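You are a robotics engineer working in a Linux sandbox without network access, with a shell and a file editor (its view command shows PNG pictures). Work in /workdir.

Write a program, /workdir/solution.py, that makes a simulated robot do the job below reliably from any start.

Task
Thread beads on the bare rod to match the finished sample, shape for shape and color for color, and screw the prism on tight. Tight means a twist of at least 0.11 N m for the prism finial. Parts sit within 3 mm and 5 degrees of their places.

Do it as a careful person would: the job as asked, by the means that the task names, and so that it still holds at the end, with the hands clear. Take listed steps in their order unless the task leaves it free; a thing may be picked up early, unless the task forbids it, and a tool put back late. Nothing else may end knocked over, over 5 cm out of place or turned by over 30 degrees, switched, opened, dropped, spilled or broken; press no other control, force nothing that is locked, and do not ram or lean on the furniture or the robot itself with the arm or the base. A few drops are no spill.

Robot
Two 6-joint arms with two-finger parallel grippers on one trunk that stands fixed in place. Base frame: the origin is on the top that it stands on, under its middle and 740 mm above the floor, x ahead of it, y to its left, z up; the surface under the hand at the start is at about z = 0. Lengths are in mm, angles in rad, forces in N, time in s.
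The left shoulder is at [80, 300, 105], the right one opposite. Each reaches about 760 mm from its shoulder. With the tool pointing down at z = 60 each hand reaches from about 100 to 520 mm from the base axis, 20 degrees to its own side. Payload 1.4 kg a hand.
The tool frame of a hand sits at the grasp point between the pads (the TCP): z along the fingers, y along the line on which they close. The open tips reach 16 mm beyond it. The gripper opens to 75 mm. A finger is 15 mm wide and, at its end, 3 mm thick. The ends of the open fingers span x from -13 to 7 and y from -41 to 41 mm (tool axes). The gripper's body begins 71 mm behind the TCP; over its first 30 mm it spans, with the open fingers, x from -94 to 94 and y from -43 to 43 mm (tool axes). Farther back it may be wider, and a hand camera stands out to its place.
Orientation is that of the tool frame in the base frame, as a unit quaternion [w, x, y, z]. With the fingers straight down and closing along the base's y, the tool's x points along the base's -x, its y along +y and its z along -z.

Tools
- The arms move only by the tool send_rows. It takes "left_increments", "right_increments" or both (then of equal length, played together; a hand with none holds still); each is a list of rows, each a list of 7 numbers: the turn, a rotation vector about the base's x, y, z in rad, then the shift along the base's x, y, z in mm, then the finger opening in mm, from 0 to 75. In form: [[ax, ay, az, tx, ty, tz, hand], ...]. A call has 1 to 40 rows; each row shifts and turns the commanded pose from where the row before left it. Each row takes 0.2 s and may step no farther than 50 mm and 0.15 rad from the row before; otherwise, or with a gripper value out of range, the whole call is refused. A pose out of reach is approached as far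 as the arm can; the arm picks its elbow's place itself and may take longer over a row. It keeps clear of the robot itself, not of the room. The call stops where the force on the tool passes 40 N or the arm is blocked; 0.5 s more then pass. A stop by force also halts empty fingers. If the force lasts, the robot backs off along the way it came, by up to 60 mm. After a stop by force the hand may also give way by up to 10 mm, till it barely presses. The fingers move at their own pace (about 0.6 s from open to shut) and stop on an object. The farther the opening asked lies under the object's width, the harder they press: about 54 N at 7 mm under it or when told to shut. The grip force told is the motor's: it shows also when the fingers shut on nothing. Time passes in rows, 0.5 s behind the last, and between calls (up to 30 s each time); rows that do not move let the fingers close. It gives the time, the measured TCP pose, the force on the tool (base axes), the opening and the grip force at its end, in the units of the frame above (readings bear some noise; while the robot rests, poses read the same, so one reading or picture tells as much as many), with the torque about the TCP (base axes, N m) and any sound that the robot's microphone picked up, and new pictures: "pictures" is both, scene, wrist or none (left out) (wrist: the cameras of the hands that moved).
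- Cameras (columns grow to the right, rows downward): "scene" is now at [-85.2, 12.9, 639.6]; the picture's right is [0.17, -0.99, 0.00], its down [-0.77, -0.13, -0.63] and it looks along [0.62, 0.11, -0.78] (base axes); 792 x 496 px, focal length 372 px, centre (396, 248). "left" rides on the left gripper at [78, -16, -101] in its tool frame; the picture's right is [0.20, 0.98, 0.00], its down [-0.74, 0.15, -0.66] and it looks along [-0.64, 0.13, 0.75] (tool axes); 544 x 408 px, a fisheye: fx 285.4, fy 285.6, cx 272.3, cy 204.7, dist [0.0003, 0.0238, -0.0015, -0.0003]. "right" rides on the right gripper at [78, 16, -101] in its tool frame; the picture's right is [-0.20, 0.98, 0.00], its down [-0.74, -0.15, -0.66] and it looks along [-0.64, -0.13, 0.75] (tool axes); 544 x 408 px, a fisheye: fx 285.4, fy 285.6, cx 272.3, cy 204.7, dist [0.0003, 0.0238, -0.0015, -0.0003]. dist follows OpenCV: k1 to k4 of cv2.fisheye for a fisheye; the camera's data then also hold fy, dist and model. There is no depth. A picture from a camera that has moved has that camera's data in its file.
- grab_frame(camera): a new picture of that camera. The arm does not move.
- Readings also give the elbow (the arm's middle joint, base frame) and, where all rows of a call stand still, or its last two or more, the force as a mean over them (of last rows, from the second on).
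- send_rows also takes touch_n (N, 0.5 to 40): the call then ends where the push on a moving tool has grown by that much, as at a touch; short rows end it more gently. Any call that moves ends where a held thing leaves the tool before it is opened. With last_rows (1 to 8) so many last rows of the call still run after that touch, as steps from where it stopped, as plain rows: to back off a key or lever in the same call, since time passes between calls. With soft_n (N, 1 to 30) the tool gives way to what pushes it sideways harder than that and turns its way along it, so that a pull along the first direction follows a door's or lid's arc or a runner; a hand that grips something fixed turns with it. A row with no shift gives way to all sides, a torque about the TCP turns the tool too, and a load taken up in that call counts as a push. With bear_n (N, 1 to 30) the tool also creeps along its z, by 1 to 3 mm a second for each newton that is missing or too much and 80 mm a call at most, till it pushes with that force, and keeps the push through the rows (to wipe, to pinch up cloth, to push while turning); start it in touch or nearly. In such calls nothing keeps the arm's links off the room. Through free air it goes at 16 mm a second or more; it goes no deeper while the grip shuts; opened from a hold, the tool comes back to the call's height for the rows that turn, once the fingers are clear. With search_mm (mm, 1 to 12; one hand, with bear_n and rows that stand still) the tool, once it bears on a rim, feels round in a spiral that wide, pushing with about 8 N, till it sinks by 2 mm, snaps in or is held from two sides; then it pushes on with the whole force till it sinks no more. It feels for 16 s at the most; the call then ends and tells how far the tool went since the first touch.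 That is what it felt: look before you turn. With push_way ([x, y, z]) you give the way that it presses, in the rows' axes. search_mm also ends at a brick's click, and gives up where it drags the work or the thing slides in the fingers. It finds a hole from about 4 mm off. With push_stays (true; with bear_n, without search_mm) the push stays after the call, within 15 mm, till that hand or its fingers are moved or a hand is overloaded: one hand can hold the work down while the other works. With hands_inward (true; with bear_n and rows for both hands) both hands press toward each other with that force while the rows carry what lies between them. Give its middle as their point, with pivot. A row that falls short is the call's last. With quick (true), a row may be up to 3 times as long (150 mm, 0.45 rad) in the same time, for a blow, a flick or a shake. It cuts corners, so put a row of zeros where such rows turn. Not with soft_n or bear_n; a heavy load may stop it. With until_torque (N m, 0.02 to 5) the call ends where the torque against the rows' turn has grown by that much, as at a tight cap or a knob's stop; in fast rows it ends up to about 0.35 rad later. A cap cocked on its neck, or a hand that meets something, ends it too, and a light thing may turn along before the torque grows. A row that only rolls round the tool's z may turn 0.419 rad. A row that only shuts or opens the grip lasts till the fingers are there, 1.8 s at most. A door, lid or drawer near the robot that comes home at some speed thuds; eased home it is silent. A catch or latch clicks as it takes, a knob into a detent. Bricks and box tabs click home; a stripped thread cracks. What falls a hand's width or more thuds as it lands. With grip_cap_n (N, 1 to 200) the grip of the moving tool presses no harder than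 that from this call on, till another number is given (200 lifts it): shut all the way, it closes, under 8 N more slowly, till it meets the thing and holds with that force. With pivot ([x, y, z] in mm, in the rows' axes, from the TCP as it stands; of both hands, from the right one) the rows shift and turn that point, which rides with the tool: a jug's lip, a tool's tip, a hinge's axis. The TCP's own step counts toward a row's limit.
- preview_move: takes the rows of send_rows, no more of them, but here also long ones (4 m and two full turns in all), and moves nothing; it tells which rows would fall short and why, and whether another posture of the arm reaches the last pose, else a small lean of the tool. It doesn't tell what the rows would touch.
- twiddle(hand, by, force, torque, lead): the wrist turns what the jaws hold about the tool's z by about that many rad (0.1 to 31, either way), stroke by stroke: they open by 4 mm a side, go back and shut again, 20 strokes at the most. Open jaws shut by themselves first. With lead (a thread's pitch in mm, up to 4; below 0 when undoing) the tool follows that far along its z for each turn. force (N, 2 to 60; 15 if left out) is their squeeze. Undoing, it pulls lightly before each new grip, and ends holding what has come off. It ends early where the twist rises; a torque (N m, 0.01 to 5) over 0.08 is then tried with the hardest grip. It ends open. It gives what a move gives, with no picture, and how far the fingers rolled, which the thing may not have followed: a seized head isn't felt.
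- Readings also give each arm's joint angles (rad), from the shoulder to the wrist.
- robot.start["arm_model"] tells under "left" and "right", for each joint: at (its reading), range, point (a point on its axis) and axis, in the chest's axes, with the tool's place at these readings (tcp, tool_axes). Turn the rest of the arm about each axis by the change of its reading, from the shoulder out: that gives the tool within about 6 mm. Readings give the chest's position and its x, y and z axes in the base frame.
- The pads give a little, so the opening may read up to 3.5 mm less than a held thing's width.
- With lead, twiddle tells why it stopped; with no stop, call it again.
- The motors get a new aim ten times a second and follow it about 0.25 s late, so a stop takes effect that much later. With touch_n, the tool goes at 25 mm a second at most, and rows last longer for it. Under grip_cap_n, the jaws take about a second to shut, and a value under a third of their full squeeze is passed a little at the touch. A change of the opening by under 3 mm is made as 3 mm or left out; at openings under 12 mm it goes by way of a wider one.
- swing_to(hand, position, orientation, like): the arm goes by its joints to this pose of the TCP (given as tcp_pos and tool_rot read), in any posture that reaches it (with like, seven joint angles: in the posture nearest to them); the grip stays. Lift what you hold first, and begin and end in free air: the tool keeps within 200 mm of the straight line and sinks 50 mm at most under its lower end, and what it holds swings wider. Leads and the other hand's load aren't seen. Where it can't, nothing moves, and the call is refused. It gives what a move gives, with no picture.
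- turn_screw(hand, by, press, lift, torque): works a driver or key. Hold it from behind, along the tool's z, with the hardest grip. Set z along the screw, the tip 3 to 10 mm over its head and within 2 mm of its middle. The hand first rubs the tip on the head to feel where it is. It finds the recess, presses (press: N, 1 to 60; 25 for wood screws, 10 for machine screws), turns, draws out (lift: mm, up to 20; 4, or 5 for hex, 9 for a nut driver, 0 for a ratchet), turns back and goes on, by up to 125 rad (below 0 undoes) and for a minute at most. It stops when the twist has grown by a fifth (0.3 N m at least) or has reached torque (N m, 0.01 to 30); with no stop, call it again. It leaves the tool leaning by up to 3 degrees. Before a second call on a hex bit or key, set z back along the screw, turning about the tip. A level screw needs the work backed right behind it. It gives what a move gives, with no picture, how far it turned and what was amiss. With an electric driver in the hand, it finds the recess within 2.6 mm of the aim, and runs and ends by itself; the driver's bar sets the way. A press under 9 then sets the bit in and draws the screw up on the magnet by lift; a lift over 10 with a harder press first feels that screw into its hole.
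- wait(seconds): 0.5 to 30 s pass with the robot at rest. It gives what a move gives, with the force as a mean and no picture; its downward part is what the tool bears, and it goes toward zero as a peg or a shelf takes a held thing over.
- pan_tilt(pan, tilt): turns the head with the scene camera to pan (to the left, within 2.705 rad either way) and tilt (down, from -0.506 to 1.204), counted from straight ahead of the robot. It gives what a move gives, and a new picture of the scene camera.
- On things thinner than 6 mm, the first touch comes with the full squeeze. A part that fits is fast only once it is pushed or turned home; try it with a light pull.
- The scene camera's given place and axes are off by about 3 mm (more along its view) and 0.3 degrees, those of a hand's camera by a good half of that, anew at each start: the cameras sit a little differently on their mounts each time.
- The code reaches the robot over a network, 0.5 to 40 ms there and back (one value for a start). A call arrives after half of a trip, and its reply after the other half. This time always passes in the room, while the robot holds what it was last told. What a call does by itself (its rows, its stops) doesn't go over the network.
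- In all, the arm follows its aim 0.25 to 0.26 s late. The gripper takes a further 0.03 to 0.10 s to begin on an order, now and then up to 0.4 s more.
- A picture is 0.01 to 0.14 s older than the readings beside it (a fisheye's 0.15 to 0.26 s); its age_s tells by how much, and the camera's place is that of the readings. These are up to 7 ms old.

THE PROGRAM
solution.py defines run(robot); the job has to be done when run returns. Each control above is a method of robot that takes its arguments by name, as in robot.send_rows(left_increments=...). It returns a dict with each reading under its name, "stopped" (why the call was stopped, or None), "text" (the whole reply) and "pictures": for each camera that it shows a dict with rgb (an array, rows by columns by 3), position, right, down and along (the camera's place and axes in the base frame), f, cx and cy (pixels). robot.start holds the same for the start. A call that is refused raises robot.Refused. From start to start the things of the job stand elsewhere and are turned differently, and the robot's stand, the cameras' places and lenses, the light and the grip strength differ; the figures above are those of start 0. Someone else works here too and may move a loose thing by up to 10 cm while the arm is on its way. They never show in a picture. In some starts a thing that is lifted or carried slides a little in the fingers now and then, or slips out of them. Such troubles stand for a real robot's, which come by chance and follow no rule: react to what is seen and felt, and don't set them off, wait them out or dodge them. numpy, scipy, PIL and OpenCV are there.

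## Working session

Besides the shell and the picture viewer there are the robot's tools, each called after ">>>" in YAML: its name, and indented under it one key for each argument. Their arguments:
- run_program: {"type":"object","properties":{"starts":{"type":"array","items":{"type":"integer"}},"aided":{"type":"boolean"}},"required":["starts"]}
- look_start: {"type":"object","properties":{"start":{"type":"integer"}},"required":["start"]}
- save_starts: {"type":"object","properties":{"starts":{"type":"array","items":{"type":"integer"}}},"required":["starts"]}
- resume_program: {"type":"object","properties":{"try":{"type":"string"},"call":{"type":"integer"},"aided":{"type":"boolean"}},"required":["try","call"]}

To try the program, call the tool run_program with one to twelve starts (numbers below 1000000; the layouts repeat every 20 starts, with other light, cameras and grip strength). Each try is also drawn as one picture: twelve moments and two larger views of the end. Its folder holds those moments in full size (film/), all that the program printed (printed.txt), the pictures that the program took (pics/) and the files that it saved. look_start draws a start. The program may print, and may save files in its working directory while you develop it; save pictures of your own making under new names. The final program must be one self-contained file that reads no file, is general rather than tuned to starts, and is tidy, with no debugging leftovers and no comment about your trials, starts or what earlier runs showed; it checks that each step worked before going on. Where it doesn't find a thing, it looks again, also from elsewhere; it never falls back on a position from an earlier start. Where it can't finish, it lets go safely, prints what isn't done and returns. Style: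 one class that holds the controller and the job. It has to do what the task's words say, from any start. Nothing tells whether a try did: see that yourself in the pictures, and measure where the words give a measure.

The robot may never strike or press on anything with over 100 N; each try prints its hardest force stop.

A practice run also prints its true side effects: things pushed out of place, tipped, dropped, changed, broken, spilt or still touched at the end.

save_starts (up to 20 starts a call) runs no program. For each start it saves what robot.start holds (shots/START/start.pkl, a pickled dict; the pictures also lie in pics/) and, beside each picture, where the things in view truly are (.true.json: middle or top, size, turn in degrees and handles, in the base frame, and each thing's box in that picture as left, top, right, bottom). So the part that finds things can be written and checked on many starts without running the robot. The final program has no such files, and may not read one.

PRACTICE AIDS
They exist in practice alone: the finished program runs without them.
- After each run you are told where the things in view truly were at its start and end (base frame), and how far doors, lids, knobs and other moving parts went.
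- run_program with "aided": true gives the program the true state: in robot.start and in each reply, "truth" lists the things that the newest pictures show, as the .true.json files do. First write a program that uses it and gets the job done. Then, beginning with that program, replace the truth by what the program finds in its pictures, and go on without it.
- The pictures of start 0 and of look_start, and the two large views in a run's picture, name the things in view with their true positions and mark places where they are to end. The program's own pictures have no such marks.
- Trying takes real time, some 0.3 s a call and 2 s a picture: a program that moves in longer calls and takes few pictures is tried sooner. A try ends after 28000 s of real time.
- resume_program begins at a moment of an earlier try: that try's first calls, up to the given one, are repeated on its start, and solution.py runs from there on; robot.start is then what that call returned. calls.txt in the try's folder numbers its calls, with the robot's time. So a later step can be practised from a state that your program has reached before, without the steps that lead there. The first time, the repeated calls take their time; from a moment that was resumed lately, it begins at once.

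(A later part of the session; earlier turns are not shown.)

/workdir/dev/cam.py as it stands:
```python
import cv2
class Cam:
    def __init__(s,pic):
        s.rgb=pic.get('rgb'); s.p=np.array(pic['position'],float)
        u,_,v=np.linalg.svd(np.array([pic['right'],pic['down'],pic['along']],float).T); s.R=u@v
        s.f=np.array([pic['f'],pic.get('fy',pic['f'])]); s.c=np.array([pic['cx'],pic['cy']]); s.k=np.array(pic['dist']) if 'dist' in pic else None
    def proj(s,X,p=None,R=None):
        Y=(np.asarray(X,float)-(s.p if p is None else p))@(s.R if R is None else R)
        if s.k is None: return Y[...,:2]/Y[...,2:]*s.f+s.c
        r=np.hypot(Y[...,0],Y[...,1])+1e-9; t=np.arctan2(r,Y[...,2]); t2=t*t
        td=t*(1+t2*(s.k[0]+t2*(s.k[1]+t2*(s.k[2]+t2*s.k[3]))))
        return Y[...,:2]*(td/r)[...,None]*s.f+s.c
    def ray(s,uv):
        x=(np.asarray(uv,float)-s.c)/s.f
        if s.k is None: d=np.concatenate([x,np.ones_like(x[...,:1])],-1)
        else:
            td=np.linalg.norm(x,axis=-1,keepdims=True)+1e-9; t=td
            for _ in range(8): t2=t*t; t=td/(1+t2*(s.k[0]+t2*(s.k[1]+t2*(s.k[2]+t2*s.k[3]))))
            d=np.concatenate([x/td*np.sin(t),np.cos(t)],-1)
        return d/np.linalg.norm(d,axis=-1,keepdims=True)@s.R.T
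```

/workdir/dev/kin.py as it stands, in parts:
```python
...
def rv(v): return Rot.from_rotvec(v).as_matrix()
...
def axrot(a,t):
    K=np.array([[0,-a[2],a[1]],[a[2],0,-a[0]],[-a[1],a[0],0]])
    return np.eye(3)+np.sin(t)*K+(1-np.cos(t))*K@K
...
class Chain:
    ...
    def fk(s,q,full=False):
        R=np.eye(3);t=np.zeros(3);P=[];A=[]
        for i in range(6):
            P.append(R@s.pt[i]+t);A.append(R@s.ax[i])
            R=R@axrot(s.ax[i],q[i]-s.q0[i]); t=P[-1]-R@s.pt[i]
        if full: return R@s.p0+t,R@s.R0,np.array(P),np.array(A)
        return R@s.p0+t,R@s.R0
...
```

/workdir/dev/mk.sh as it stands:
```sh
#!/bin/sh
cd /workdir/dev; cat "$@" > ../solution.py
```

```bash
cd /workdir; cat > dev/an2c.py <<'E'
import sys;sys.path.insert(0,'/workdir/dev')
from kin import *
exec(open('/workdir/dev/cam.py').read())
import pickle,glob
from scipy.optimize import least_squares
np.set_printoptions(precision=1,suppress=True,linewidth=190)
OUT=pickle.load(open('/workdir/tmp/an2b.pkl','rb'))
def tau(c,q):
    p,R,P,A=c.fk(q,True)
    ms=[(1,1.4,(P[1]+P[2])/2),(2,1.0,(P[2]+P[3])/2),(3,.46,P[4]*.8+P[3]*.2),(4,.35,P[5]*.3+.7*(p+R@[-44,0,-165])),(5,.65,p+R@[-44,0,-90])]
    return np.array([sum(np.cross(x-P[i],[0,0,-9.81*m])@A[i]/1e3 for j,m,x in ms if j>=i) for i in range(6)])
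PN={}
for (s,h),(c,Rm,tm,V) in OUT.items():
    rows=[]
    for q,dq,X,uv,f,cd in V:
        if len(X)<5: continue
        cam=Cam.__new__(Cam);cam.__dict__=cd
        fun=lambda z:(cam.proj(X,cam.p+z[:3],rv(z[3:]/1e3)@cam.R)-uv).ravel()
        r=least_squares(fun,np.zeros(6),loss='soft_l1'); r=least_squares(fun,r.x,loss='cauchy')
        ok=np.linalg.norm(fun(r.x).reshape(-1,2),axis=1)<2.2
        if ok.sum()<5: continue
        X=X[ok];uv=uv[ok]; r=least_squares(fun,r.x)
        p,R,P,A=c.fk(q,True); J=np.vstack([np.cross(A,cam.p-P).T/1e3,A.T])
        rows.append((q,dq,r.x,np.linalg.cholesky(r.jac.T@r.jac).T,J,tau(c,q),R,np.sqrt(2*r.cost/(2*len(X)-6)),cam.p))
    PN[s,h]=rows
pickle.dump(PN,open('/workdir/tmp/an2c.pkl','wb'))
E
python3 dev/an2c.py; cat > dev/an2d.py <<'E'
import pickle,numpy as np
from scipy.linalg import block_diag
np.set_printoptions(precision=1,suppress=True,linewidth=190)
PN=pickle.load(open('/workdir/tmp/an2c.pkl','rb'))
F={'b':lambda r:r[4],'m':lambda r:block_diag(r[6],r[6]),'t':lambda r:(r[4]*r[5])[:,1:5],'s':lambda r:(r[4]*np.tanh(r[5]/.1))[:,3:5],'d':lambda r:r[4]*np.sign(r[1]),'q':lambda r:r[4]*(r[0]-[0,0,1.5,.5,1.57,0])}
PR={'b':50,'m':2,'t':30,'s':20,'d':20,'q':30}
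for k,rows in PN.items():
    print(k,len(rows),'pix',np.mean([r[7] for r in rows]).round(2))
    out=''
    for mod in ['bm','bmt','bms','bmd','bmq','bmtq','bmtd','bmtsdq','bmts']:
        A=np.vstack([r[3]@np.hstack([F[m](r) for m in mod]) for r in rows]); y=np.concatenate([r[3]@r[2] for r in rows])
        pr=np.concatenate([np.full(F[m](rows[0]).shape[1],PR[m]) for m in mod])
        x=np.linalg.solve(A.T@A+np.diag(1/pr**2),A.T@y); out+=f' {mod}:{np.std(A@x-y):.2f}'
        if mod in('bmt','bmtsdq'): print('   ',x[:6],x[6:12],x[12:16],x[16:18],x[18:24],x[24:])
    print(out)
print([r[5] for r in rows[:5]])
E
python3 dev/an2d.py
```

```text
(0, 'left') 27 pix 0.46
    [ -9.8  13.2 -18.5  26.3 -19.  -27.4] [-3.   7.1  3.9 -2.6 -5.4 -0.8] [-0.4  2.9  6.9 14.6] [] [] []
    [ -1.3  21.  -38.4   8.9 -20.1 -34.3] [-1.8  5.7  0.9 -2.3 -1.4 -0.6] [-2.3  9.7 -1.3 53.1] [ 3.8 -0.1] [-2.9 -0.4 -0.2  1.  -1.  -1.6] [-16.7  -2.4 -13.6  -0.8  26.  -11.2]
 bm:1.67 bmt:1.53 bms:1.58 bmd:1.44 bmq:1.43 bmtq:1.27 bmtd:1.29 bmtsdq:1.06 bmts:1.49
(0, 'right') 19 pix 0.36
    [-15.8  -5.6   1.1  20.5 -19.5  27.3] [ 1.8 -2.  -0.1 -1.7 -0.6  0.3] [0.7 1.  6.3 9.7] [] [] []
    [-14.9  -0.9 -18.5  11.5 -20.2  26.8] [ 1.3 -1.9 -0.9 -1.3 -0.6  0.3] [ -0.4   5.6   7.5 -15. ] [-0.5  1.6] [-1.4 -0.3 -0.7 -0.6  0.9 -0.5] [ -0.8   8.1  -1.2   6.8 -11.9  -0.7]
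 bm:0.86 bmt:0.81 bms:0.86 bmd:0.71 bmq:0.84 bmtq:0.76 bmtd:0.66 bmtsdq:0.62 bmts:0.81
(1, 'left') 19 pix 0.35
    [ -18.6   58.6  -63.2   67.2  -36.2 -142.7] [-1.9 11.3  3.3 -0.3 -9.2 -1.1] [-1.9  5.3 10.4 11.1] [] [] []
    [ -10.6   76.4  -93.9   56.4  -40.1 -155.6] [-0.5  9.4  2.7  0.8 -4.1 -0.9] [ -7.1  14.7   0.7 -59.5] [ 7.2 -8.3] [-2.9 -1.2  0.7  1.7 -0.6 -0.2] [-22.1  18.3 -21.9 -10.7 -44.6 -15.2]
 bm:2.57 bmt:2.17 bms:2.47 bmd:2.35 bmq:1.94 bmtq:1.76 bmtd:1.95 bmtsdq:1.63 bmts:2.12
(1, 'right') 26 pix 0.39
    [ -9.4  11.2 -18.5  23.6  21.4  95.3] [ 0.9 -4.3 -1.9 -3.  -1.7  0.7] [-0.   3.6  4.7 -1.1] [] [] []
    [ -3.3  -1.2 -19.7  -0.7  21.3  95.7] [ 1.5 -4.5 -2.7 -1.9 -1.1  0.7] [  1.9   5.4   1.4 -16.6] [18.7  0.4] [-2.2  0.3  0.4  0.  -0.4 -0.3] [ -4.7 -20.1  -7.5   0.2  -6.1  -3.9]
 bm:1.34 bmt:1.21 bms:1.23 bmd:1.08 bmq:1.12 bmtq:1.05 bmtd:1.00 bmtsdq:0.95 bmts:1.19
(9, 'left') 25 pix 0.48
    [-14.2   3.8  -4.5  18.1 -16.6  17.9] [ 0.1  5.6  2.8  0.2 -1.6 -0.7] [ 0.2  0.9  8.9 16.7] [] [] []
    [-11.2  15.4 -21.    5.7 -14.7  19.7] [ 0.   5.6  1.1  0.4 -0.2 -0.7] [ -2.2   5.4   6.3 -13.6] [ 2.5 -0.2] [-2.  -1.  -0.4  0.  -0.1 -0.8] [-0.4 15.4 -2.7  5.2 -9.2 -1.4]
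 bm:1.20 bmt:1.01 bms:1.04 bmd:1.05 bmq:1.11 bmtq:0.94 bmtd:0.89 bmtsdq:0.82 bmts:0.95
(9, 'right') 25 pix 0.44
    [-14.4  -0.5   3.6   5.8 -27.9  -2.2] [ 1.  -1.2  0.7 -1.   1.3  0.2] [ 0.9  0.4 10.1 14.5] [] [] []
    [-13.4 -22.7  -0.  -23.9 -27.9  -2.1] [-0.3 -1.  -2.2  0.2  1.3  0.1] [ 4.9  3.9 14.1 14. ] [3.8 3.2] [-1.6  0.2 -0.1 -0.5  0.   0.4] [ -0.2 -27.7  -1.2  15.5   6.7  -0.3]
 bm:1.09 bmt:0.99 bms:1.01 bmd:0.98 bmq:1.01 bmtq:0.87 bmtd:0.91 bmtsdq:0.77 bmts:0.94
(13, 'left') 28 pix 0.37
    [-22.9  36.8 -44.8  65.1 -24.4 -19.1] [ -1.7  10.    6.9   0.3 -10.5  -1.2] [-2.5  4.4  6.2 17.3] [] [] []
    [-13.2  55.7 -89.7  59.6 -25.5 -24.4] [-0.3  8.5  4.6 -1.3 -3.5 -1. ] [ -6.5  15.3  -3.8 -39. ] [-0.2 -4.2] [-3.2 -1.8 -0.8  0.3 -0.9 -1.6] [-13.6  13.3 -18.   -4.2 -26.3 -11.6]
 bm:2.60 bmt:2.20 bms:2.58 bmd:2.35 bmq:2.04 bmtq:1.92 bmtd:1.97 bmtsdq:1.79 bmts:2.19
(13, 'right') 28 pix 0.43
    [ -7.1  -0.6 -22.9  -5.1 -13.1 -28.7] [-1.8 -0.4  2.4  5.5 -2.1 -0. ] [0.9 5.5 3.2 6.2] [] [] []
    [ -3.8 -11.1 -21.9 -20.1 -12.8 -27.7] [-2.3 -0.5  1.   6.7 -1.  -0. ] [  2.4   6.9   3.5 -20.9] [2.3 0.5] [-2.1  0.7  0.2 -0.  -0.3 -0.6] [ -1.2 -12.5  -1.3   6.1 -11.1  -2.9]
 bm:1.14 bmt:1.03 bms:1.10 bmd:0.94 bmq:1.04 bmtq:0.93 bmtd:0.85 bmtsdq:0.81 bmts:1.02
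[array([ 0. ,  0.3,  4.7,  0.9, -0.2, -0. ]), array([ 0. ,  4.6,  5. ,  0.5,  0.2, -0. ]), array([ 0. , -0.1,  5.1,  1.1,  0.1, -0. ]), array([ 0. ,  1.8,  5.9,  1. , -0.1, -0. ]), array([ 0. ,  2.5,  5. ,  0.4,  0.2, -0. ])]
```

```bash
cd /workdir; cat > dev/an2d.py <<'E'
import sys;sys.path.insert(0,'/workdir/dev')
from kin import *
import pickle,numpy as np
from scipy.linalg import block_diag
np.set_printoptions(precision=1,suppress=True,linewidth=190)
PN=pickle.load(open('/workdir/tmp/an2c.pkl','rb'));OUT=pickle.load(open('/workdir/tmp/an2b.pkl','rb'))
def sk(a): return np.array([[0,-a[2],a[1]],[a[2],0,-a[0]],[-a[1],a[0],0]])
def link(r,i):
    R=np.eye(3)
    for j in range(i): R=R@axrot(c.ax[j],r[0][j]-c.q0[j])
    P=c.fk(r[0],True)[2][min(i,5)]
    return np.block([[R,-sk(r[8]-P)@R/1e3],[0*R,R]])
F={'b':lambda r:r[4],'m':lambda r:block_diag(r[6],r[6]),'M':lambda r:block_diag(r[6],r[6]),'t':lambda r:(r[4]*r[5])[:,1:5],'s':lambda r:(r[4]*np.tanh(r[5]/.1))[:,[1,3,4]],'d':lambda r:r[4]*np.sign(r[1]),'q':lambda r:r[4]*(r[0]-[0,0,1.5,.5,1.57,0]),
'w':lambda r:np.hstack([r[4]*np.sin(r[0]),r[4]*np.cos(r[0])])}
PR={'b':50,'m':2,'M':30,'t':30,'s':20,'d':20,'q':30,'w':30}
for i in range(6): F[str(i)]=lambda r,i=i:link(r,i); PR[str(i)]=20
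for k,rows in PN.items():
    c=OUT[k][0]
    out=str(k)
    for mod in ['bmtd','bMtd','bmtd0','bmtd1','bmtd2','bmtd3','bmtd4','bmtd5','bmtdw','bmtd012345','bmtd012345s']:
        A=np.vstack([r[3]@np.hstack([F[m](r) for m in mod]) for r in rows]); y=np.concatenate([r[3]@r[2] for r in rows])
        pr=np.concatenate([np.full(F[m](rows[0]).shape[1],PR[m]) for m in mod])
        x=np.linalg.solve(A.T@A+.25*np.diag(1/pr**2),A.T@y); out+=f' {mod}:{np.std(A@x-y):.2f}'
        if mod in sys.argv[1:]: print('   ',x[:6],x[6:12],x[12:16],x[16:22],x[22:])
    print(out)
E
python3 dev/an2d.py bMtd
```

```text
    [ -7.4  15.  -27.2  28.5 -17.3 -18.7] [-1.9  7.5  4.7 -3.6 -6.   5.9] [-0.8  3.8  6.2  9.5] [-3.2 -0.2 -0.6 -0.1 -1.6 -2.6] []
(0, 'left') bmtd:1.28 bMtd:1.28 bmtd0:0.59 bmtd1:1.17 bmtd2:1.21 bmtd3:1.18 bmtd4:1.21 bmtd5:1.24 bmtdw:1.03 bmtd012345:0.52 bmtd012345s:0.46
    [-14.6  -4.7  -6.   23.3 -20.   20.3] [ 2.  -1.7  0.4 -2.3 -2.2  7.5] [ 0.7  1.9  5.6 19.1] [-1.8 -0.4 -0.1  0.1  0.4 -0.7] []
(0, 'right') bmtd:0.66 bMtd:0.66 bmtd0:0.31 bmtd1:0.58 bmtd2:0.59 bmtd3:0.59 bmtd4:0.56 bmtd5:0.64 bmtdw:0.57 bmtd012345:0.27 bmtd012345s:0.26
    [ -18.8   58.2  -70.4   70.4  -36.4 -106.1] [ -0.5  15.6   5.7  -0.4 -13.5  36.5] [-1.9  5.8 13.  18.6] [-4.1 -1.  -0.4  0.5 -1.4 -3.2] []
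(1, 'left') bmtd:1.93 bMtd:1.93 bmtd0:0.57 bmtd1:1.81 bmtd2:1.84 bmtd3:1.83 bmtd4:1.88 bmtd5:1.92 bmtdw:1.39 bmtd012345:0.46 bmtd012345s:0.35
    [ -6.1  12.3 -15.3  23.   22.   72.1] [ 1.1 -1.7 -1.8 -2.4 -2.6 26.2] [-0.1  2.9  3.8 -0.2] [-2.5  0.3  0.1 -0.3 -0.5 -0.9] []
(1, 'right') bmtd:0.99 bMtd:0.99 bmtd0:0.47 bmtd1:0.87 bmtd2:0.90 bmtd3:0.91 bmtd4:0.91 bmtd5:0.97 bmtdw:0.91 bmtd012345:0.45 bmtd012345s:0.43
    [-11.7   4.1  -9.6  20.1 -15.7  14.8] [ 0.7  5.1  3.6 -0.2 -3.5 -6. ] [ 0.2  1.4  9.1 19.1] [-1.9 -1.  -1.3 -1.  -0.1 -0.6] []
(9, 'left') bmtd:0.88 bMtd:0.88 bmtd0:0.58 bmtd1:0.81 bmtd2:0.85 bmtd3:0.82 bmtd4:0.85 bmtd5:0.87 bmtdw:0.70 bmtd012345:0.51 bmtd012345s:0.40
    [-13.    0.2   6.8   3.6 -28.4  -0.8] [ 0.8 -1.3 -0.1 -0.1  2.5 -0. ] [ 0.8  0.3  8.9 15.5] [-1.6 -0.1 -0.4 -0.2  0.2 -0. ] []
(9, 'right') bmtd:0.91 bMtd:0.91 bmtd0:0.60 bmtd1:0.80 bmtd2:0.77 bmtd3:0.84 bmtd4:0.78 bmtd5:0.89 bmtdw:0.75 bmtd012345:0.52 bmtd012345s:0.49
    [-21.3  37.7 -55.3  68.1 -24.2 -13.2] [ -0.8  10.2   8.1  -0.5 -12.    3.7] [-2.5  5.6  6.5 20.6] [-3.8 -1.8 -1.3 -0.2 -1.2 -3.7] []
(13, 'left') bmtd:1.95 bMtd:1.95 bmtd0:0.54 bmtd1:1.74 bmtd2:1.82 bmtd3:1.81 bmtd4:1.86 bmtd5:1.94 bmtdw:1.62 bmtd012345:0.52 bmtd012345s:0.47
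    [ -2.7   1.3 -23.1  -4.6 -13.  -18.3] [-1.3 -0.9  2.4  9.8 -3.  -6.5] [0.8 5.3 2.2 9.9] [-2.3  0.6  0.   0.  -0.2 -1.1] []
(13, 'right') bmtd:0.85 bMtd:0.85 bmtd0:0.41 bmtd1:0.77 bmtd2:0.81 bmtd3:0.83 bmtd4:0.83 bmtd5:0.84 bmtdw:0.80 bmtd012345:0.38 bmtd012345s:0.35
```

```bash
cd /workdir; python3 - <<'E'
s=open('dev/an2d.py').read()
s=s[:s.index('for k,rows in PN')]
exec(s)
PR['d']=3;PR['s']=5;PR['t']=8
F['0']=lambda r:link(r,0)*[.5,.5,.5,1,1,0]
for k,rows in PN.items():
    c=OUT[k][0]
    out=str(k)
    for mod in ['b0','bm0','bm0t','bm0d','bm0td','bm0ds','b0tds','bm0tds','bm0tdsq']:
        A=np.vstack([r[3]@np.hstack([F[m](r) for m in mod]) for r in rows]); y=np.concatenate([r[3]@r[2] for r in rows])
        pr=np.concatenate([np.full(F[m](rows[0]).shape[1],PR[m]) for m in mod])
        H=np.linalg.inv(A.T@A+.16*np.diag(1/pr**2));x=H@A.T@y; out+=f' {mod}:{np.std(A@x-y):.2f}'
        if mod=='bm0tds': print('  b',x[:6],'m',x[6:12],'base',x[12:15]/2,x[15:17],'t',x[18:22],'d',x[22:28],'s',x[28:]); sd=.4*np.sqrt(np.diag(H))
    print(out)
print(sd)
E
```

```text
  b [ -5.9   4.1  12.8  24.1 -23.3 -20.2] m [-2.6  1.8  2.6 -1.8 -2.5 -0.1] base [ 9.3  0.3 -2.6] [  1.7 -19.3] t [ 0.8 -0.9  6.5  5.9] d [-2.3 -0.   0.1 -0.1 -0.2 -0.8] s [0.5 3.2 3. ]
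(0, 'left') b0:1.20 bm0:0.90 bm0t:0.84 bm0d:0.62 bm0td:0.59 bm0ds:0.55 b0tds:0.77 bm0tds:0.49 bm0tdsq:0.47
  b [ -5.3  -6.9 -13.7  29.5 -23.2  38.1] m [-0.1  0.8 -2.9 -0.5 -2.6 -0. ] base [ 5.8 -3.9 -6.4] [-5.8 -5.3] t [ 0.6  1.8  2.3 14. ] d [-2.3 -0.2 -0.2 -0.3 -0.3 -0.6] s [0.  5.  0.9]
(0, 'right') b0:0.87 bm0:0.56 bm0t:0.55 bm0d:0.36 bm0td:0.30 bm0ds:0.34 b0tds:0.36 bm0tds:0.30 bm0tdsq:0.27
  b [ -11.3    8.   -15.8   62.7  -42.1 -136.1] m [-1.6  3.9  0.9 -1.9 -1.5 -0.2] base [17.5 -2.5 -4.4] [ -1.  -18.9] t [ 0.6  3.7  7.9 18.6] d [-2.3 -0.2  0.   0.3 -0.5 -0.3] s [ 3.2  4.8 -0.1]
(1, 'left') b0:1.31 bm0:0.85 bm0t:0.79 bm0d:0.64 bm0td:0.57 bm0ds:0.55 b0tds:1.05 bm0tds:0.45 bm0tdsq:0.40
  b [  4.3   2.9  -1.7  22.9  17.6 108.3] m [ 0.4 -0.4 -2.3  0.8 -2.2  0.2] base [ 9.  -2.9 -3.3] [ -0.  -10.5] t [0.4 1.3 4.1 9.1] d [-2.1  0.2  0.2  0.  -0.1 -0.4] s [-0.1  6.9  1.4]
(1, 'right') b0:1.15 bm0:0.70 bm0t:0.66 bm0d:0.50 bm0td:0.47 bm0ds:0.49 b0tds:0.51 bm0tds:0.46 bm0tdsq:0.44
  b [ -5.1  -7.5  12.7  15.  -19.4  26.3] m [ 0.   2.2  0.6 -3.1 -0.2 -0.3] base [ 6.9  1.4 -1.6] [ 0.9 -4.8] t [ 0.8 -0.6  6.2  9.5] d [-2.3  0.1  0.2  0.2 -0.3 -0.8] s [0.6 4.3 2.4]
(9, 'left') b0:1.10 bm0:0.85 bm0t:0.79 bm0d:0.65 bm0td:0.58 bm0ds:0.50 b0tds:0.71 bm0tds:0.46 bm0tdsq:0.45
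  b [ -7.9   7.8 -30.3  17.9 -31.3   6.3] m [-1.5  0.7 -1.  -0.3  1.7 -0.1] base [ 2.5 -3.9 -7.1] [ -1.2 -11.8] t [ 0.5  4.2  3.8 12.2] d [-2.3 -0.5 -0.5 -0.3 -0.1 -0. ] s [-1.9  2.3  2.7]
(9, 'right') b0:0.98 bm0:0.76 bm0t:0.74 bm0d:0.64 bm0td:0.60 bm0ds:0.59 b0tds:0.57 bm0tds:0.54 bm0tdsq:0.48
  b [ -8.4  10.1  -3.1  59.5 -29.   -4.1] m [-2.5  3.   1.1 -1.5 -0.5 -0.3] base [15.6  0.2 -3.2] [  1.9 -19.5] t [ 0.4  1.6  5.6 12.2] d [-2.2 -0.2 -0.4 -0.4 -0.3 -0.4] s [1.8 1.6 2. ]
(13, 'left') b0:1.23 bm0:0.85 bm0t:0.80 bm0d:0.58 bm0td:0.54 bm0ds:0.54 b0tds:0.98 bm0tds:0.48 bm0tdsq:0.46
  b [ -4.8   9.2  -8.6  -8.4 -15.3 -19.5] m [-3.4 -0.4  1.5  1.7 -1.3 -0. ] base [ 0.9 -1.  -2.9] [ -1.4 -19.8] t [ 0.5  2.9  2.5 12.4] d [-2.1  0.1  0.1  0.1 -0.4 -0.2] s [0.2 2.6 0.9]
(13, 'right') b0:0.84 bm0:0.69 bm0t:0.63 bm0d:0.48 bm0td:0.41 bm0ds:0.45 b0tds:0.63 bm0tds:0.39 bm0tdsq:0.37
[ 0.9  1.8  5.7  2.7  0.3  2.1  0.4  0.4  0.6  0.8  1.   2.   0.9  0.7  1.7  1.4  1.2 20.   0.2  0.6  1.2  3.   0.1  0.2  0.2  0.2  0.1  0.3  0.3  0.7  0.5]
```

```bash
cd /workdir; cat > dev/p1.py <<'E'
from types import SimpleNamespace

import cv2
import numpy as np
from scipy.spatial.transform import Rotation

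UP = np.array([0.0, 0.0, 1.0])
JOINTS = [0, 1, 3, 4, 5, 6]


def turn(vector):
    return cv2.Rodrigues(np.asarray(vector, float))[0]


def turn_vector(matrix):
    return Rotation.from_matrix(matrix).as_rotvec()


def from_quaternion(q):
    return Rotation.from_quat([q[1], q[2], q[3], q[0]]).as_matrix()


def orthonormal(matrix):
    u, _, v = np.linalg.svd(np.asarray(matrix, float))
    return u @ v


def cross(a, b):
    return a[..., [1, 2, 0]] * b[..., [2, 0, 1]] - a[..., [2, 0, 1]] * b[..., [1, 2, 0]]


def attitude(heading, lean):
    return turn([0, 0, heading]) @ turn([0, -lean, 0]) @ np.diag([-1.0, 1.0, -1.0])


ERROR_MEAN = np.r_[np.zeros(17), 0.0005, 0.002, 0.005, 0.01, 0.003, 0.002, 0.001]
ERROR_SPREAD = np.r_[0.015, 0.02, 0.025, 0.05, 0.04, 0.09, 10, 5, 5, 0.008, 0.018, 2, 2, 2, 0.003, 0.003, 0.003,
                     0.0004, 0.0015, 0.002, 0.005, 0.002, 0.001, 0.002]


def make_arm(start, side):
    model, chest = start["arm_model"][side], np.array(start["chest position"])
    axes = np.array(model["axis"])[JOINTS]
    return SimpleNamespace(
        side=side, home=np.array(model["at"])[JOINTS], limits=np.array(model["range"])[JOINTS],
        points=np.array(model["point"])[JOINTS] + chest, axes=axes / np.linalg.norm(axes, axis=1)[:, None],
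        tcp=np.array(model["tcp"]) + chest, tool=orthonormal(np.array(model["tool_axes"]).T),
        errors=ERROR_MEAN.copy(), play=0.0)


def chain(arm, q):
    R, shift, points, axes = np.eye(3), np.zeros(3), np.empty((6, 3)), np.empty((6, 3))
    for i in range(6):
        points[i], axes[i] = R @ arm.points[i] + shift, R @ arm.axes[i]
        R = R @ turn(arm.axes[i] * (q[i] - arm.home[i]))
        shift = points[i] - R @ arm.points[i]
    return R @ arm.tcp + shift, R @ arm.tool, points, axes


def sag_basis(arm, q):
    p, R, P, A = chain(arm, q)
    middles = np.array([(P[1] + P[2]) / 2, (P[2] + P[3]) / 2, 0.2 * P[3] + 0.8 * P[4],
                        p + R @ [-44, 0, -155], p + R @ [-44, 0, -90]])
    weights = np.array([13.7, 9.8, 4.5, 3.4, 6.4]) * np.triu(np.ones((6, 5)), -1)
    lever = (weights @ middles - weights.sum(1)[:, None] * P) / 1000
    torque = lever[:, 0] * A[:, 1] - lever[:, 1] * A[:, 0]
    basis = np.zeros((6, 7))
    basis[1:5, :4] = np.diag(torque[1:5])
    basis[3:5, 4:6] = np.diag(np.tanh(torque[3:5] / 0.1))
    basis[5, 6] = R[0, 0] * A[5, 1] - R[1, 0] * A[5, 0]
    return basis


def true_chain(arm, q, play=0.0, basis=None):
    e = arm.errors
    basis = sag_basis(arm, q) if basis is None else basis
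    p, R, P, A = chain(arm, q + e[:6] + basis @ e[17:] + [play, 0, 0, 0, 0, 0])
    tilt = turn([e[9], e[10], 0])
    shift = arm.points[0] + e[6:9] - tilt @ arm.points[0]
    return tilt @ p + shift, tilt @ R, P @ tilt.T + shift, A @ tilt.T


def solve(arm, p, R, q, margin=0.04):
    for _ in range(40):
        at, tool, P, A = true_chain(arm, q)
        miss = np.r_[p - at, 200 * turn_vector(R @ tool.T)]
        if np.abs(miss).max() < 0.03:
            return q
        J = np.vstack([cross(A, at - P).T, 200 * A.T])
        step = np.linalg.solve(J.T @ J + 30 * np.eye(6), J.T @ miss)
        new = np.clip(q + step * min(1, 0.5 / np.abs(step).max()), arm.limits[:, 0] + margin, arm.limits[:, 1] - margin)
        if np.abs(new - q).max() < 1e-5:
            break
        q = new
    return None
E
cat > dev/fit0.py <<'E'
import sys;sys.path.insert(0,'/workdir/dev')
from kin import *
from p1 import *
exec(open('/workdir/dev/cam.py').read())
import pickle
from scipy.optimize import least_squares
np.set_printoptions(precision=4,suppress=True,linewidth=190)
OUT=pickle.load(open('/workdir/tmp/an2b.pkl','rb')); E={}
for (s,h),(c,Rm,tm,V) in OUT.items():
    st=pickle.load(open(f'/workdir/shots/{s}/start.pkl','rb')); arm=make_arm(st,h)
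    def fun(z):
        arm.errors=ERROR_MEAN+z*ERROR_SPREAD; e=arm.errors; r=[]
        for q,dq,X,uv,f,cd in V:
            if len(X)<3: continue
            cam=Cam.__new__(Cam);cam.__dict__=cd
            p,R,_,_=true_chain(arm,q,-.00225*np.sign(dq[0]))
            r.append((cam.proj(X,p+R@(tm+e[11:14]),R@turn(e[14:17])@Rm)-uv).ravel())
        return np.concatenate(r+[.3*z])
    r=least_squares(fun,np.zeros(24),loss='soft_l1',max_nfev=25); r=least_squares(fun,r.x,loss='cauchy',max_nfev=15)
    print(s,h,np.median(np.abs(fun(r.x))),arm.errors[17:]); E[s,h]=arm.errors.tolist()
open('/workdir/dev/cal.py','w').write('CAL='+repr(E)+'\n')
E
python3 dev/fit0.py; python3 -c "
import pickle
L=pickle.load(open('runs/004_start1/log.pkl','rb'))
for i in (18,19): print([l for l in L[i][2]['text'].split('\n') if not l.startswith(('right_','chest','head'))])"
cat > dev/exp2.py <<'E'
import pickle,os,sys,time
np.set_printoptions(precision=1,suppress=True,linewidth=170)
OUTF=open('out.txt','a')
def P(*a): print(*a,file=OUTF,flush=True)
class X:
    def __init__(s,robot,n):
        s.r=robot; s.st=robot.start; s.log=[]; s.T={}; s.rec('start',{},s.st)
        st0=pickle.load(open(f'/workdir/shots/{n}/start.pkl','rb'))
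        s.A={h:make_arm(st0,h) for h in ('left','right')}
        for h,a in s.A.items(): a.errors=np.array(CAL[n,h]); a.w=75 if s.st[h+'_grasp_force']<3 else 0
        s.cmd={h:s.meas(h) for h in ('left','right')}
    def rec(s,n,k,o):
        for t in o.get('truth') or []: s.T[t['name']]=t
        s.log.append((n,k,{a:(b if a!='pictures' else {c:{x:y for x,y in p.items() if x!='rgb'} for c,p in b.items()}) for a,b in o.items()}))
        pickle.dump(s.log,open('log.pkl','wb'))
    def call(s,n,**k):
        o=getattr(s.r,n)(**k); s.rec(n,k,o)
        if 'left_tcp_pos' in o:
            for h,a in s.A.items(): a.play=np.clip(a.play-(o[h+'_joint angles'][0]-s.st[h+'_joint angles'][0]),-.00225,.00225)
            s.st=o
        ex=[l for l in o['text'].split('\n') if not l.startswith(('right_','left_','chest','head','t:','left joints','right joints','taken'))]
        if ex: P('   TEXT',ex)
        return o
    def q(s,h):
        q=np.array(s.st[h+'_joint angles'])[JOINTS]; p,R,Pp,A=chain(s.A[h],q); J=cross(A,p-Pp).T
        return q+J.T@np.linalg.solve(J@J.T+(.1/.0004)**2*np.eye(3),s.st[h+'_tcp_pos']-p)
    def meas(s,h): return np.array(s.st[h+'_tcp_pos']),from_quaternion(s.st[h+'_tool_rot'])
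    def true(s,h): return true_chain(s.A[h],s.q(h),s.A[h].play)[:2]
    def rows(s,h,qs,w):
        rows=[];p,R=s.cmd[h]
        for q in qs:
            p1,R1=chain(s.A[h],q)[:2]; rows.append([*map(float,turn_vector(R1@R.T)),*map(float,p1-p),w]); p,R=p1,R1
        s.cmd[h]=(p,R); return rows
    def path(s,h,poses,w=None,show=True,tail=0,**k):
        a=s.A[h]; a.w=a.w if w is None else w; q=s.q(h); qs=[]
        for p,R in poses: q=solve(a,p,R,q); assert q is not None,p; qs.append(q)
        o=s.call('send_rows',**{h+'_increments':s.rows(h,qs+[q]*tail,a.w)},**k)
        if o['stopped']: s.cmd[h]=s.meas(h)
        if show: s.show(h,p,R,o)
        return o
    def show(s,h,p,R,o):
        pm,Rm=s.true(h)
        P(len(s.log)-1,h[0],'to',p,'err',pm-p,np.degrees(turn_vector(Rm@R.T)),'F',o[h+'_force'],o[h+'_wrist_torque'],'w',o[h+'_gripper_width'],o[h+'_grasp_force'],o['stopped'] or '')
    def move(s,h,p,R,w=None,step=25,rstep=.1,**k):
        p0,R0=s.true(h); p=np.array(p,float); d=p-p0; r=turn_vector(R@R0.T)
        n=int(max(1,np.ceil(np.linalg.norm(d)/step),np.ceil(np.linalg.norm(r)/rstep)))
        return s.path(h,[(p0+d*t,turn(r*t)@R0) for t in np.linspace(0,1,n+1)[1:]],w,**k)
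    def nudge(s,h,d,r=(0,0,0),n=1,**k):
        p,R=s.cmd[h]; s.cmd[h]=(p+d,turn(r)@R)
        return s.call('send_rows',**{h+'_increments':[[*[float(v)/n for v in r],*[float(v)/n for v in d],s.A[h].w]]*n},**k)
    def settle(s,h,p,R,tol=.4,n=6):
        for i in range(n):
            e=p-s.true(h)[0]
            if np.linalg.norm(e*[1,1,.5])<tol: break
            s.nudge(h,.8*e)
        s.show(h,np.array(p),R,s.st)
    def grip(s,h,w,**k):
        s.A[h].w=w; o=s.nudge(h,np.zeros(3),**k); P(len(s.log)-1,'grip',o[h+'_gripper_width'],o[h+'_grasp_force'],o[h+'_force']); return o
    def tr(s,*names):
        P('      ',[(s.T[n]['centre'],s.T[n]['yaw'],s.T[n]['tilt']) for n in names])
E
cat > dev/e3.py <<'E'
def run(robot):
    x=X(robot,0); rad=np.radians
    name='cube lapis bead'; b=np.array(x.T[name]['centre']); f=np.array(x.T['marble foot']['centre'])*[1,1,2]
    R=attitude(rad(-46),rad(36))
    x.move('left',b+[0,0,80],R,50,pictures='wrist')
    x.move('left',b+[0,0,15],R); x.settle('left',b+[0,0,15],R)
    x.move('left',b+[0,0,6],R,step=4,pictures='wrist'); x.grip('left',0); p,Rr=x.true('left'); x.tr(name)
    off=Rr.T@(np.array(x.T[name]['centre'])-[0,0,11]-p); P('off',off)
    x.move('left',[330,200,200],R,pictures='wrist'); x.tr(name)
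    R=attitude(rad(-52),rad(36))
    x.move('left',[230,100,300],R)
    Ro=attitude(rad(40),rad(50))
    x.move('right',[250,-200,250],Ro,75)
    x.move('right',f-60*np.array([np.cos(rad(40)),np.sin(rad(40)),0])+[0,0,25],Ro,75,pictures='wrist')
    g=f-R@off
    x.move('left',g+[0,0,8],R,step=10); x.settle('left',g+[0,0,8],R); x.tr(name,'marble foot')
    x.call('grab_frame',camera='left');x.call('grab_frame',camera='right');x.call('grab_frame',camera='scene')
    for o in [4,3,2,1,0,-1,-2,-3,-4,0]:
        P('offset',o); t=g+o*R[:,1]
        x.move('left',t+[0,0,6],R,show=False); x.settle('left',t+[0,0,2],R)
        x.call('grab_frame',camera='left');x.call('grab_frame',camera='right')
        for k in range(4):
            oo=x.nudge('left',np.array([0,0,-2.5]),n=2); x.show('left',t,R,oo); 
        x.tr(name,'marble foot')
        x.nudge('left',np.array([0,0,16]),n=3)
    x.settle('left',g+[0,0,2],R)
    x.nudge('left',np.array([0,0,-30]),n=10,pictures='wrist'); x.tr(name,'marble foot')
    x.grip('left',45,pictures='both'); x.tr(name,'marble foot')
    x.move('left',g+[-30,40,20],R,pictures='both'); x.tr(name,'marble foot')
E
dev/mk.sh p1.py cal.py exp2.py e3.py
```

```text
0 left 0.2555604588089354 [0.0009 0.     0.0057 0.0123 0.0034 0.0023 0.0007]
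0 right 0.22378594934721363 [0.0005 0.0017 0.0047 0.0155 0.0035 0.0014 0.0011]
1 left 0.27567271132026505 [0.0006 0.0012 0.0021 0.0069 0.0023 0.0009 0.0009]
1 right 0.27767730728876927 [0.0005 0.0011 0.0045 0.0103 0.0018 0.0013 0.0011]
9 left 0.29818004821246546 [0.001  0.0001 0.0051 0.0113 0.0039 0.002  0.0009]
9 right 0.2864898039169077 [0.0002 0.0024 0.0043 0.0084 0.002  0.003  0.001 ]
13 left 0.25901632539310526 [0.0006 0.0011 0.0045 0.0119 0.0025 0.0016 0.001 ]
13 right 0.23134819689421704 [0.0005 0.0028 0.0036 0.0162 0.0025 0.0009 0.0012]
['t: 129.1', 'left_tcp_pos: [272.5, 241.7, 113.8]', 'left_tool_rot: [0.21, 0.636, 0.719, -0.182]', 'left_force: [0.0, 0.4, -0.1]', 'left_mean force: [-0.36, -0.39, -0.18]', 'left_wrist_torque: [0.02, 0.03, 0.01]', 'left_gripper_width: 75.0', 'left_grasp_force: 0.0', 'left_joint angles: [0.035, -0.284, 0.0, 2.124, 1.199, 1.016, -1.386]', 'left_elbow: [6.2, 302.1, 357.8]', "left joints allow a turn about the tool's z of: [0.524, -3.84]", "right joints allow a turn about the tool's z of: [3.316, -1.047]"]
['t: 137.2', 'left_tcp_pos: [189.1, 154.5, 144.8]', 'left_tool_rot: [0.352, 0.45, 0.799, -0.185]', 'left_force: [0.8, -0.8, 0.6]', 'left_wrist_torque: [0.04, -0.04, -0.02]', 'left_gripper_width: 75.0', 'left_grasp_force: 0.1', 'left_joint angles: [0.724, -0.915, 0.0, 2.421, 0.834, 1.374, -0.218]', 'left_elbow: [-82.0, 425.2, 265.8]', "left hand out of reach, approached as far as the arm can: row 36 (row 36: the arm would meet the robot's body; short by 4.0 mm and 0.017 rad)", "left joints allow a turn about the tool's z of: [2.094, -2.618]", "right joints allow a turn about the tool's z of: [3.665, -0.524]"]
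```

>>> run_program:
  starts: [0]
  aided: true

```text
start 0: the program ran to its end; ended at 121 s after 151 calls; force stops 0; side effects: none; picture: runs/005_start0/film.png
truly, at the start (base frame, mm): marble foot middle [257.0, 44.0, 132.0], turned -72.0 degrees; flat onyx bead middle [380.0, 85.0, 7.0], turned 124.0 degrees; round amethyst bead middle [120.0, 86.0, 14.0], turned 9.0 degrees; flat moonstone bead middle [227.0, -191.0, 7.0], turned 5.0 degrees; faceted lapis bead middle [334.0, 191.0, 13.0], turned -133.0 degrees; cube amber bead middle [313.0, 325.0, 11.0], turned -66.0 degrees; barrel jade bead middle [412.0, 11.0, 13.0], turned -16.0 degrees; flat moonstone bead middle [362.0, 396.0, 7.0], turned -143.0 degrees; round rose quartz bead middle [305.0, -187.0, 14.0], turned 129.0 degrees; cube lapis bead middle [409.0, 184.0, 11.0], turned 44.0 degrees; faceted amethyst bead middle [474.0, -91.0, 13.0], turned -76.0 degrees; prism finial middle [144.0, 17.0, 17.0], turned -102.0 degrees; square post middle [342.0, -420.0, 14.0], turned 4.0 degrees; medium ring cone middle [262.0, -355.0, 34.0], turned -90.0 degrees; bangle bar middle [422.0, -460.0, 23.0], turned -88.0 degrees; barrel amber bead middle [273.0, 189.0, 13.0], turned -53.0 degrees
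truly, at the end (base frame, mm):
```

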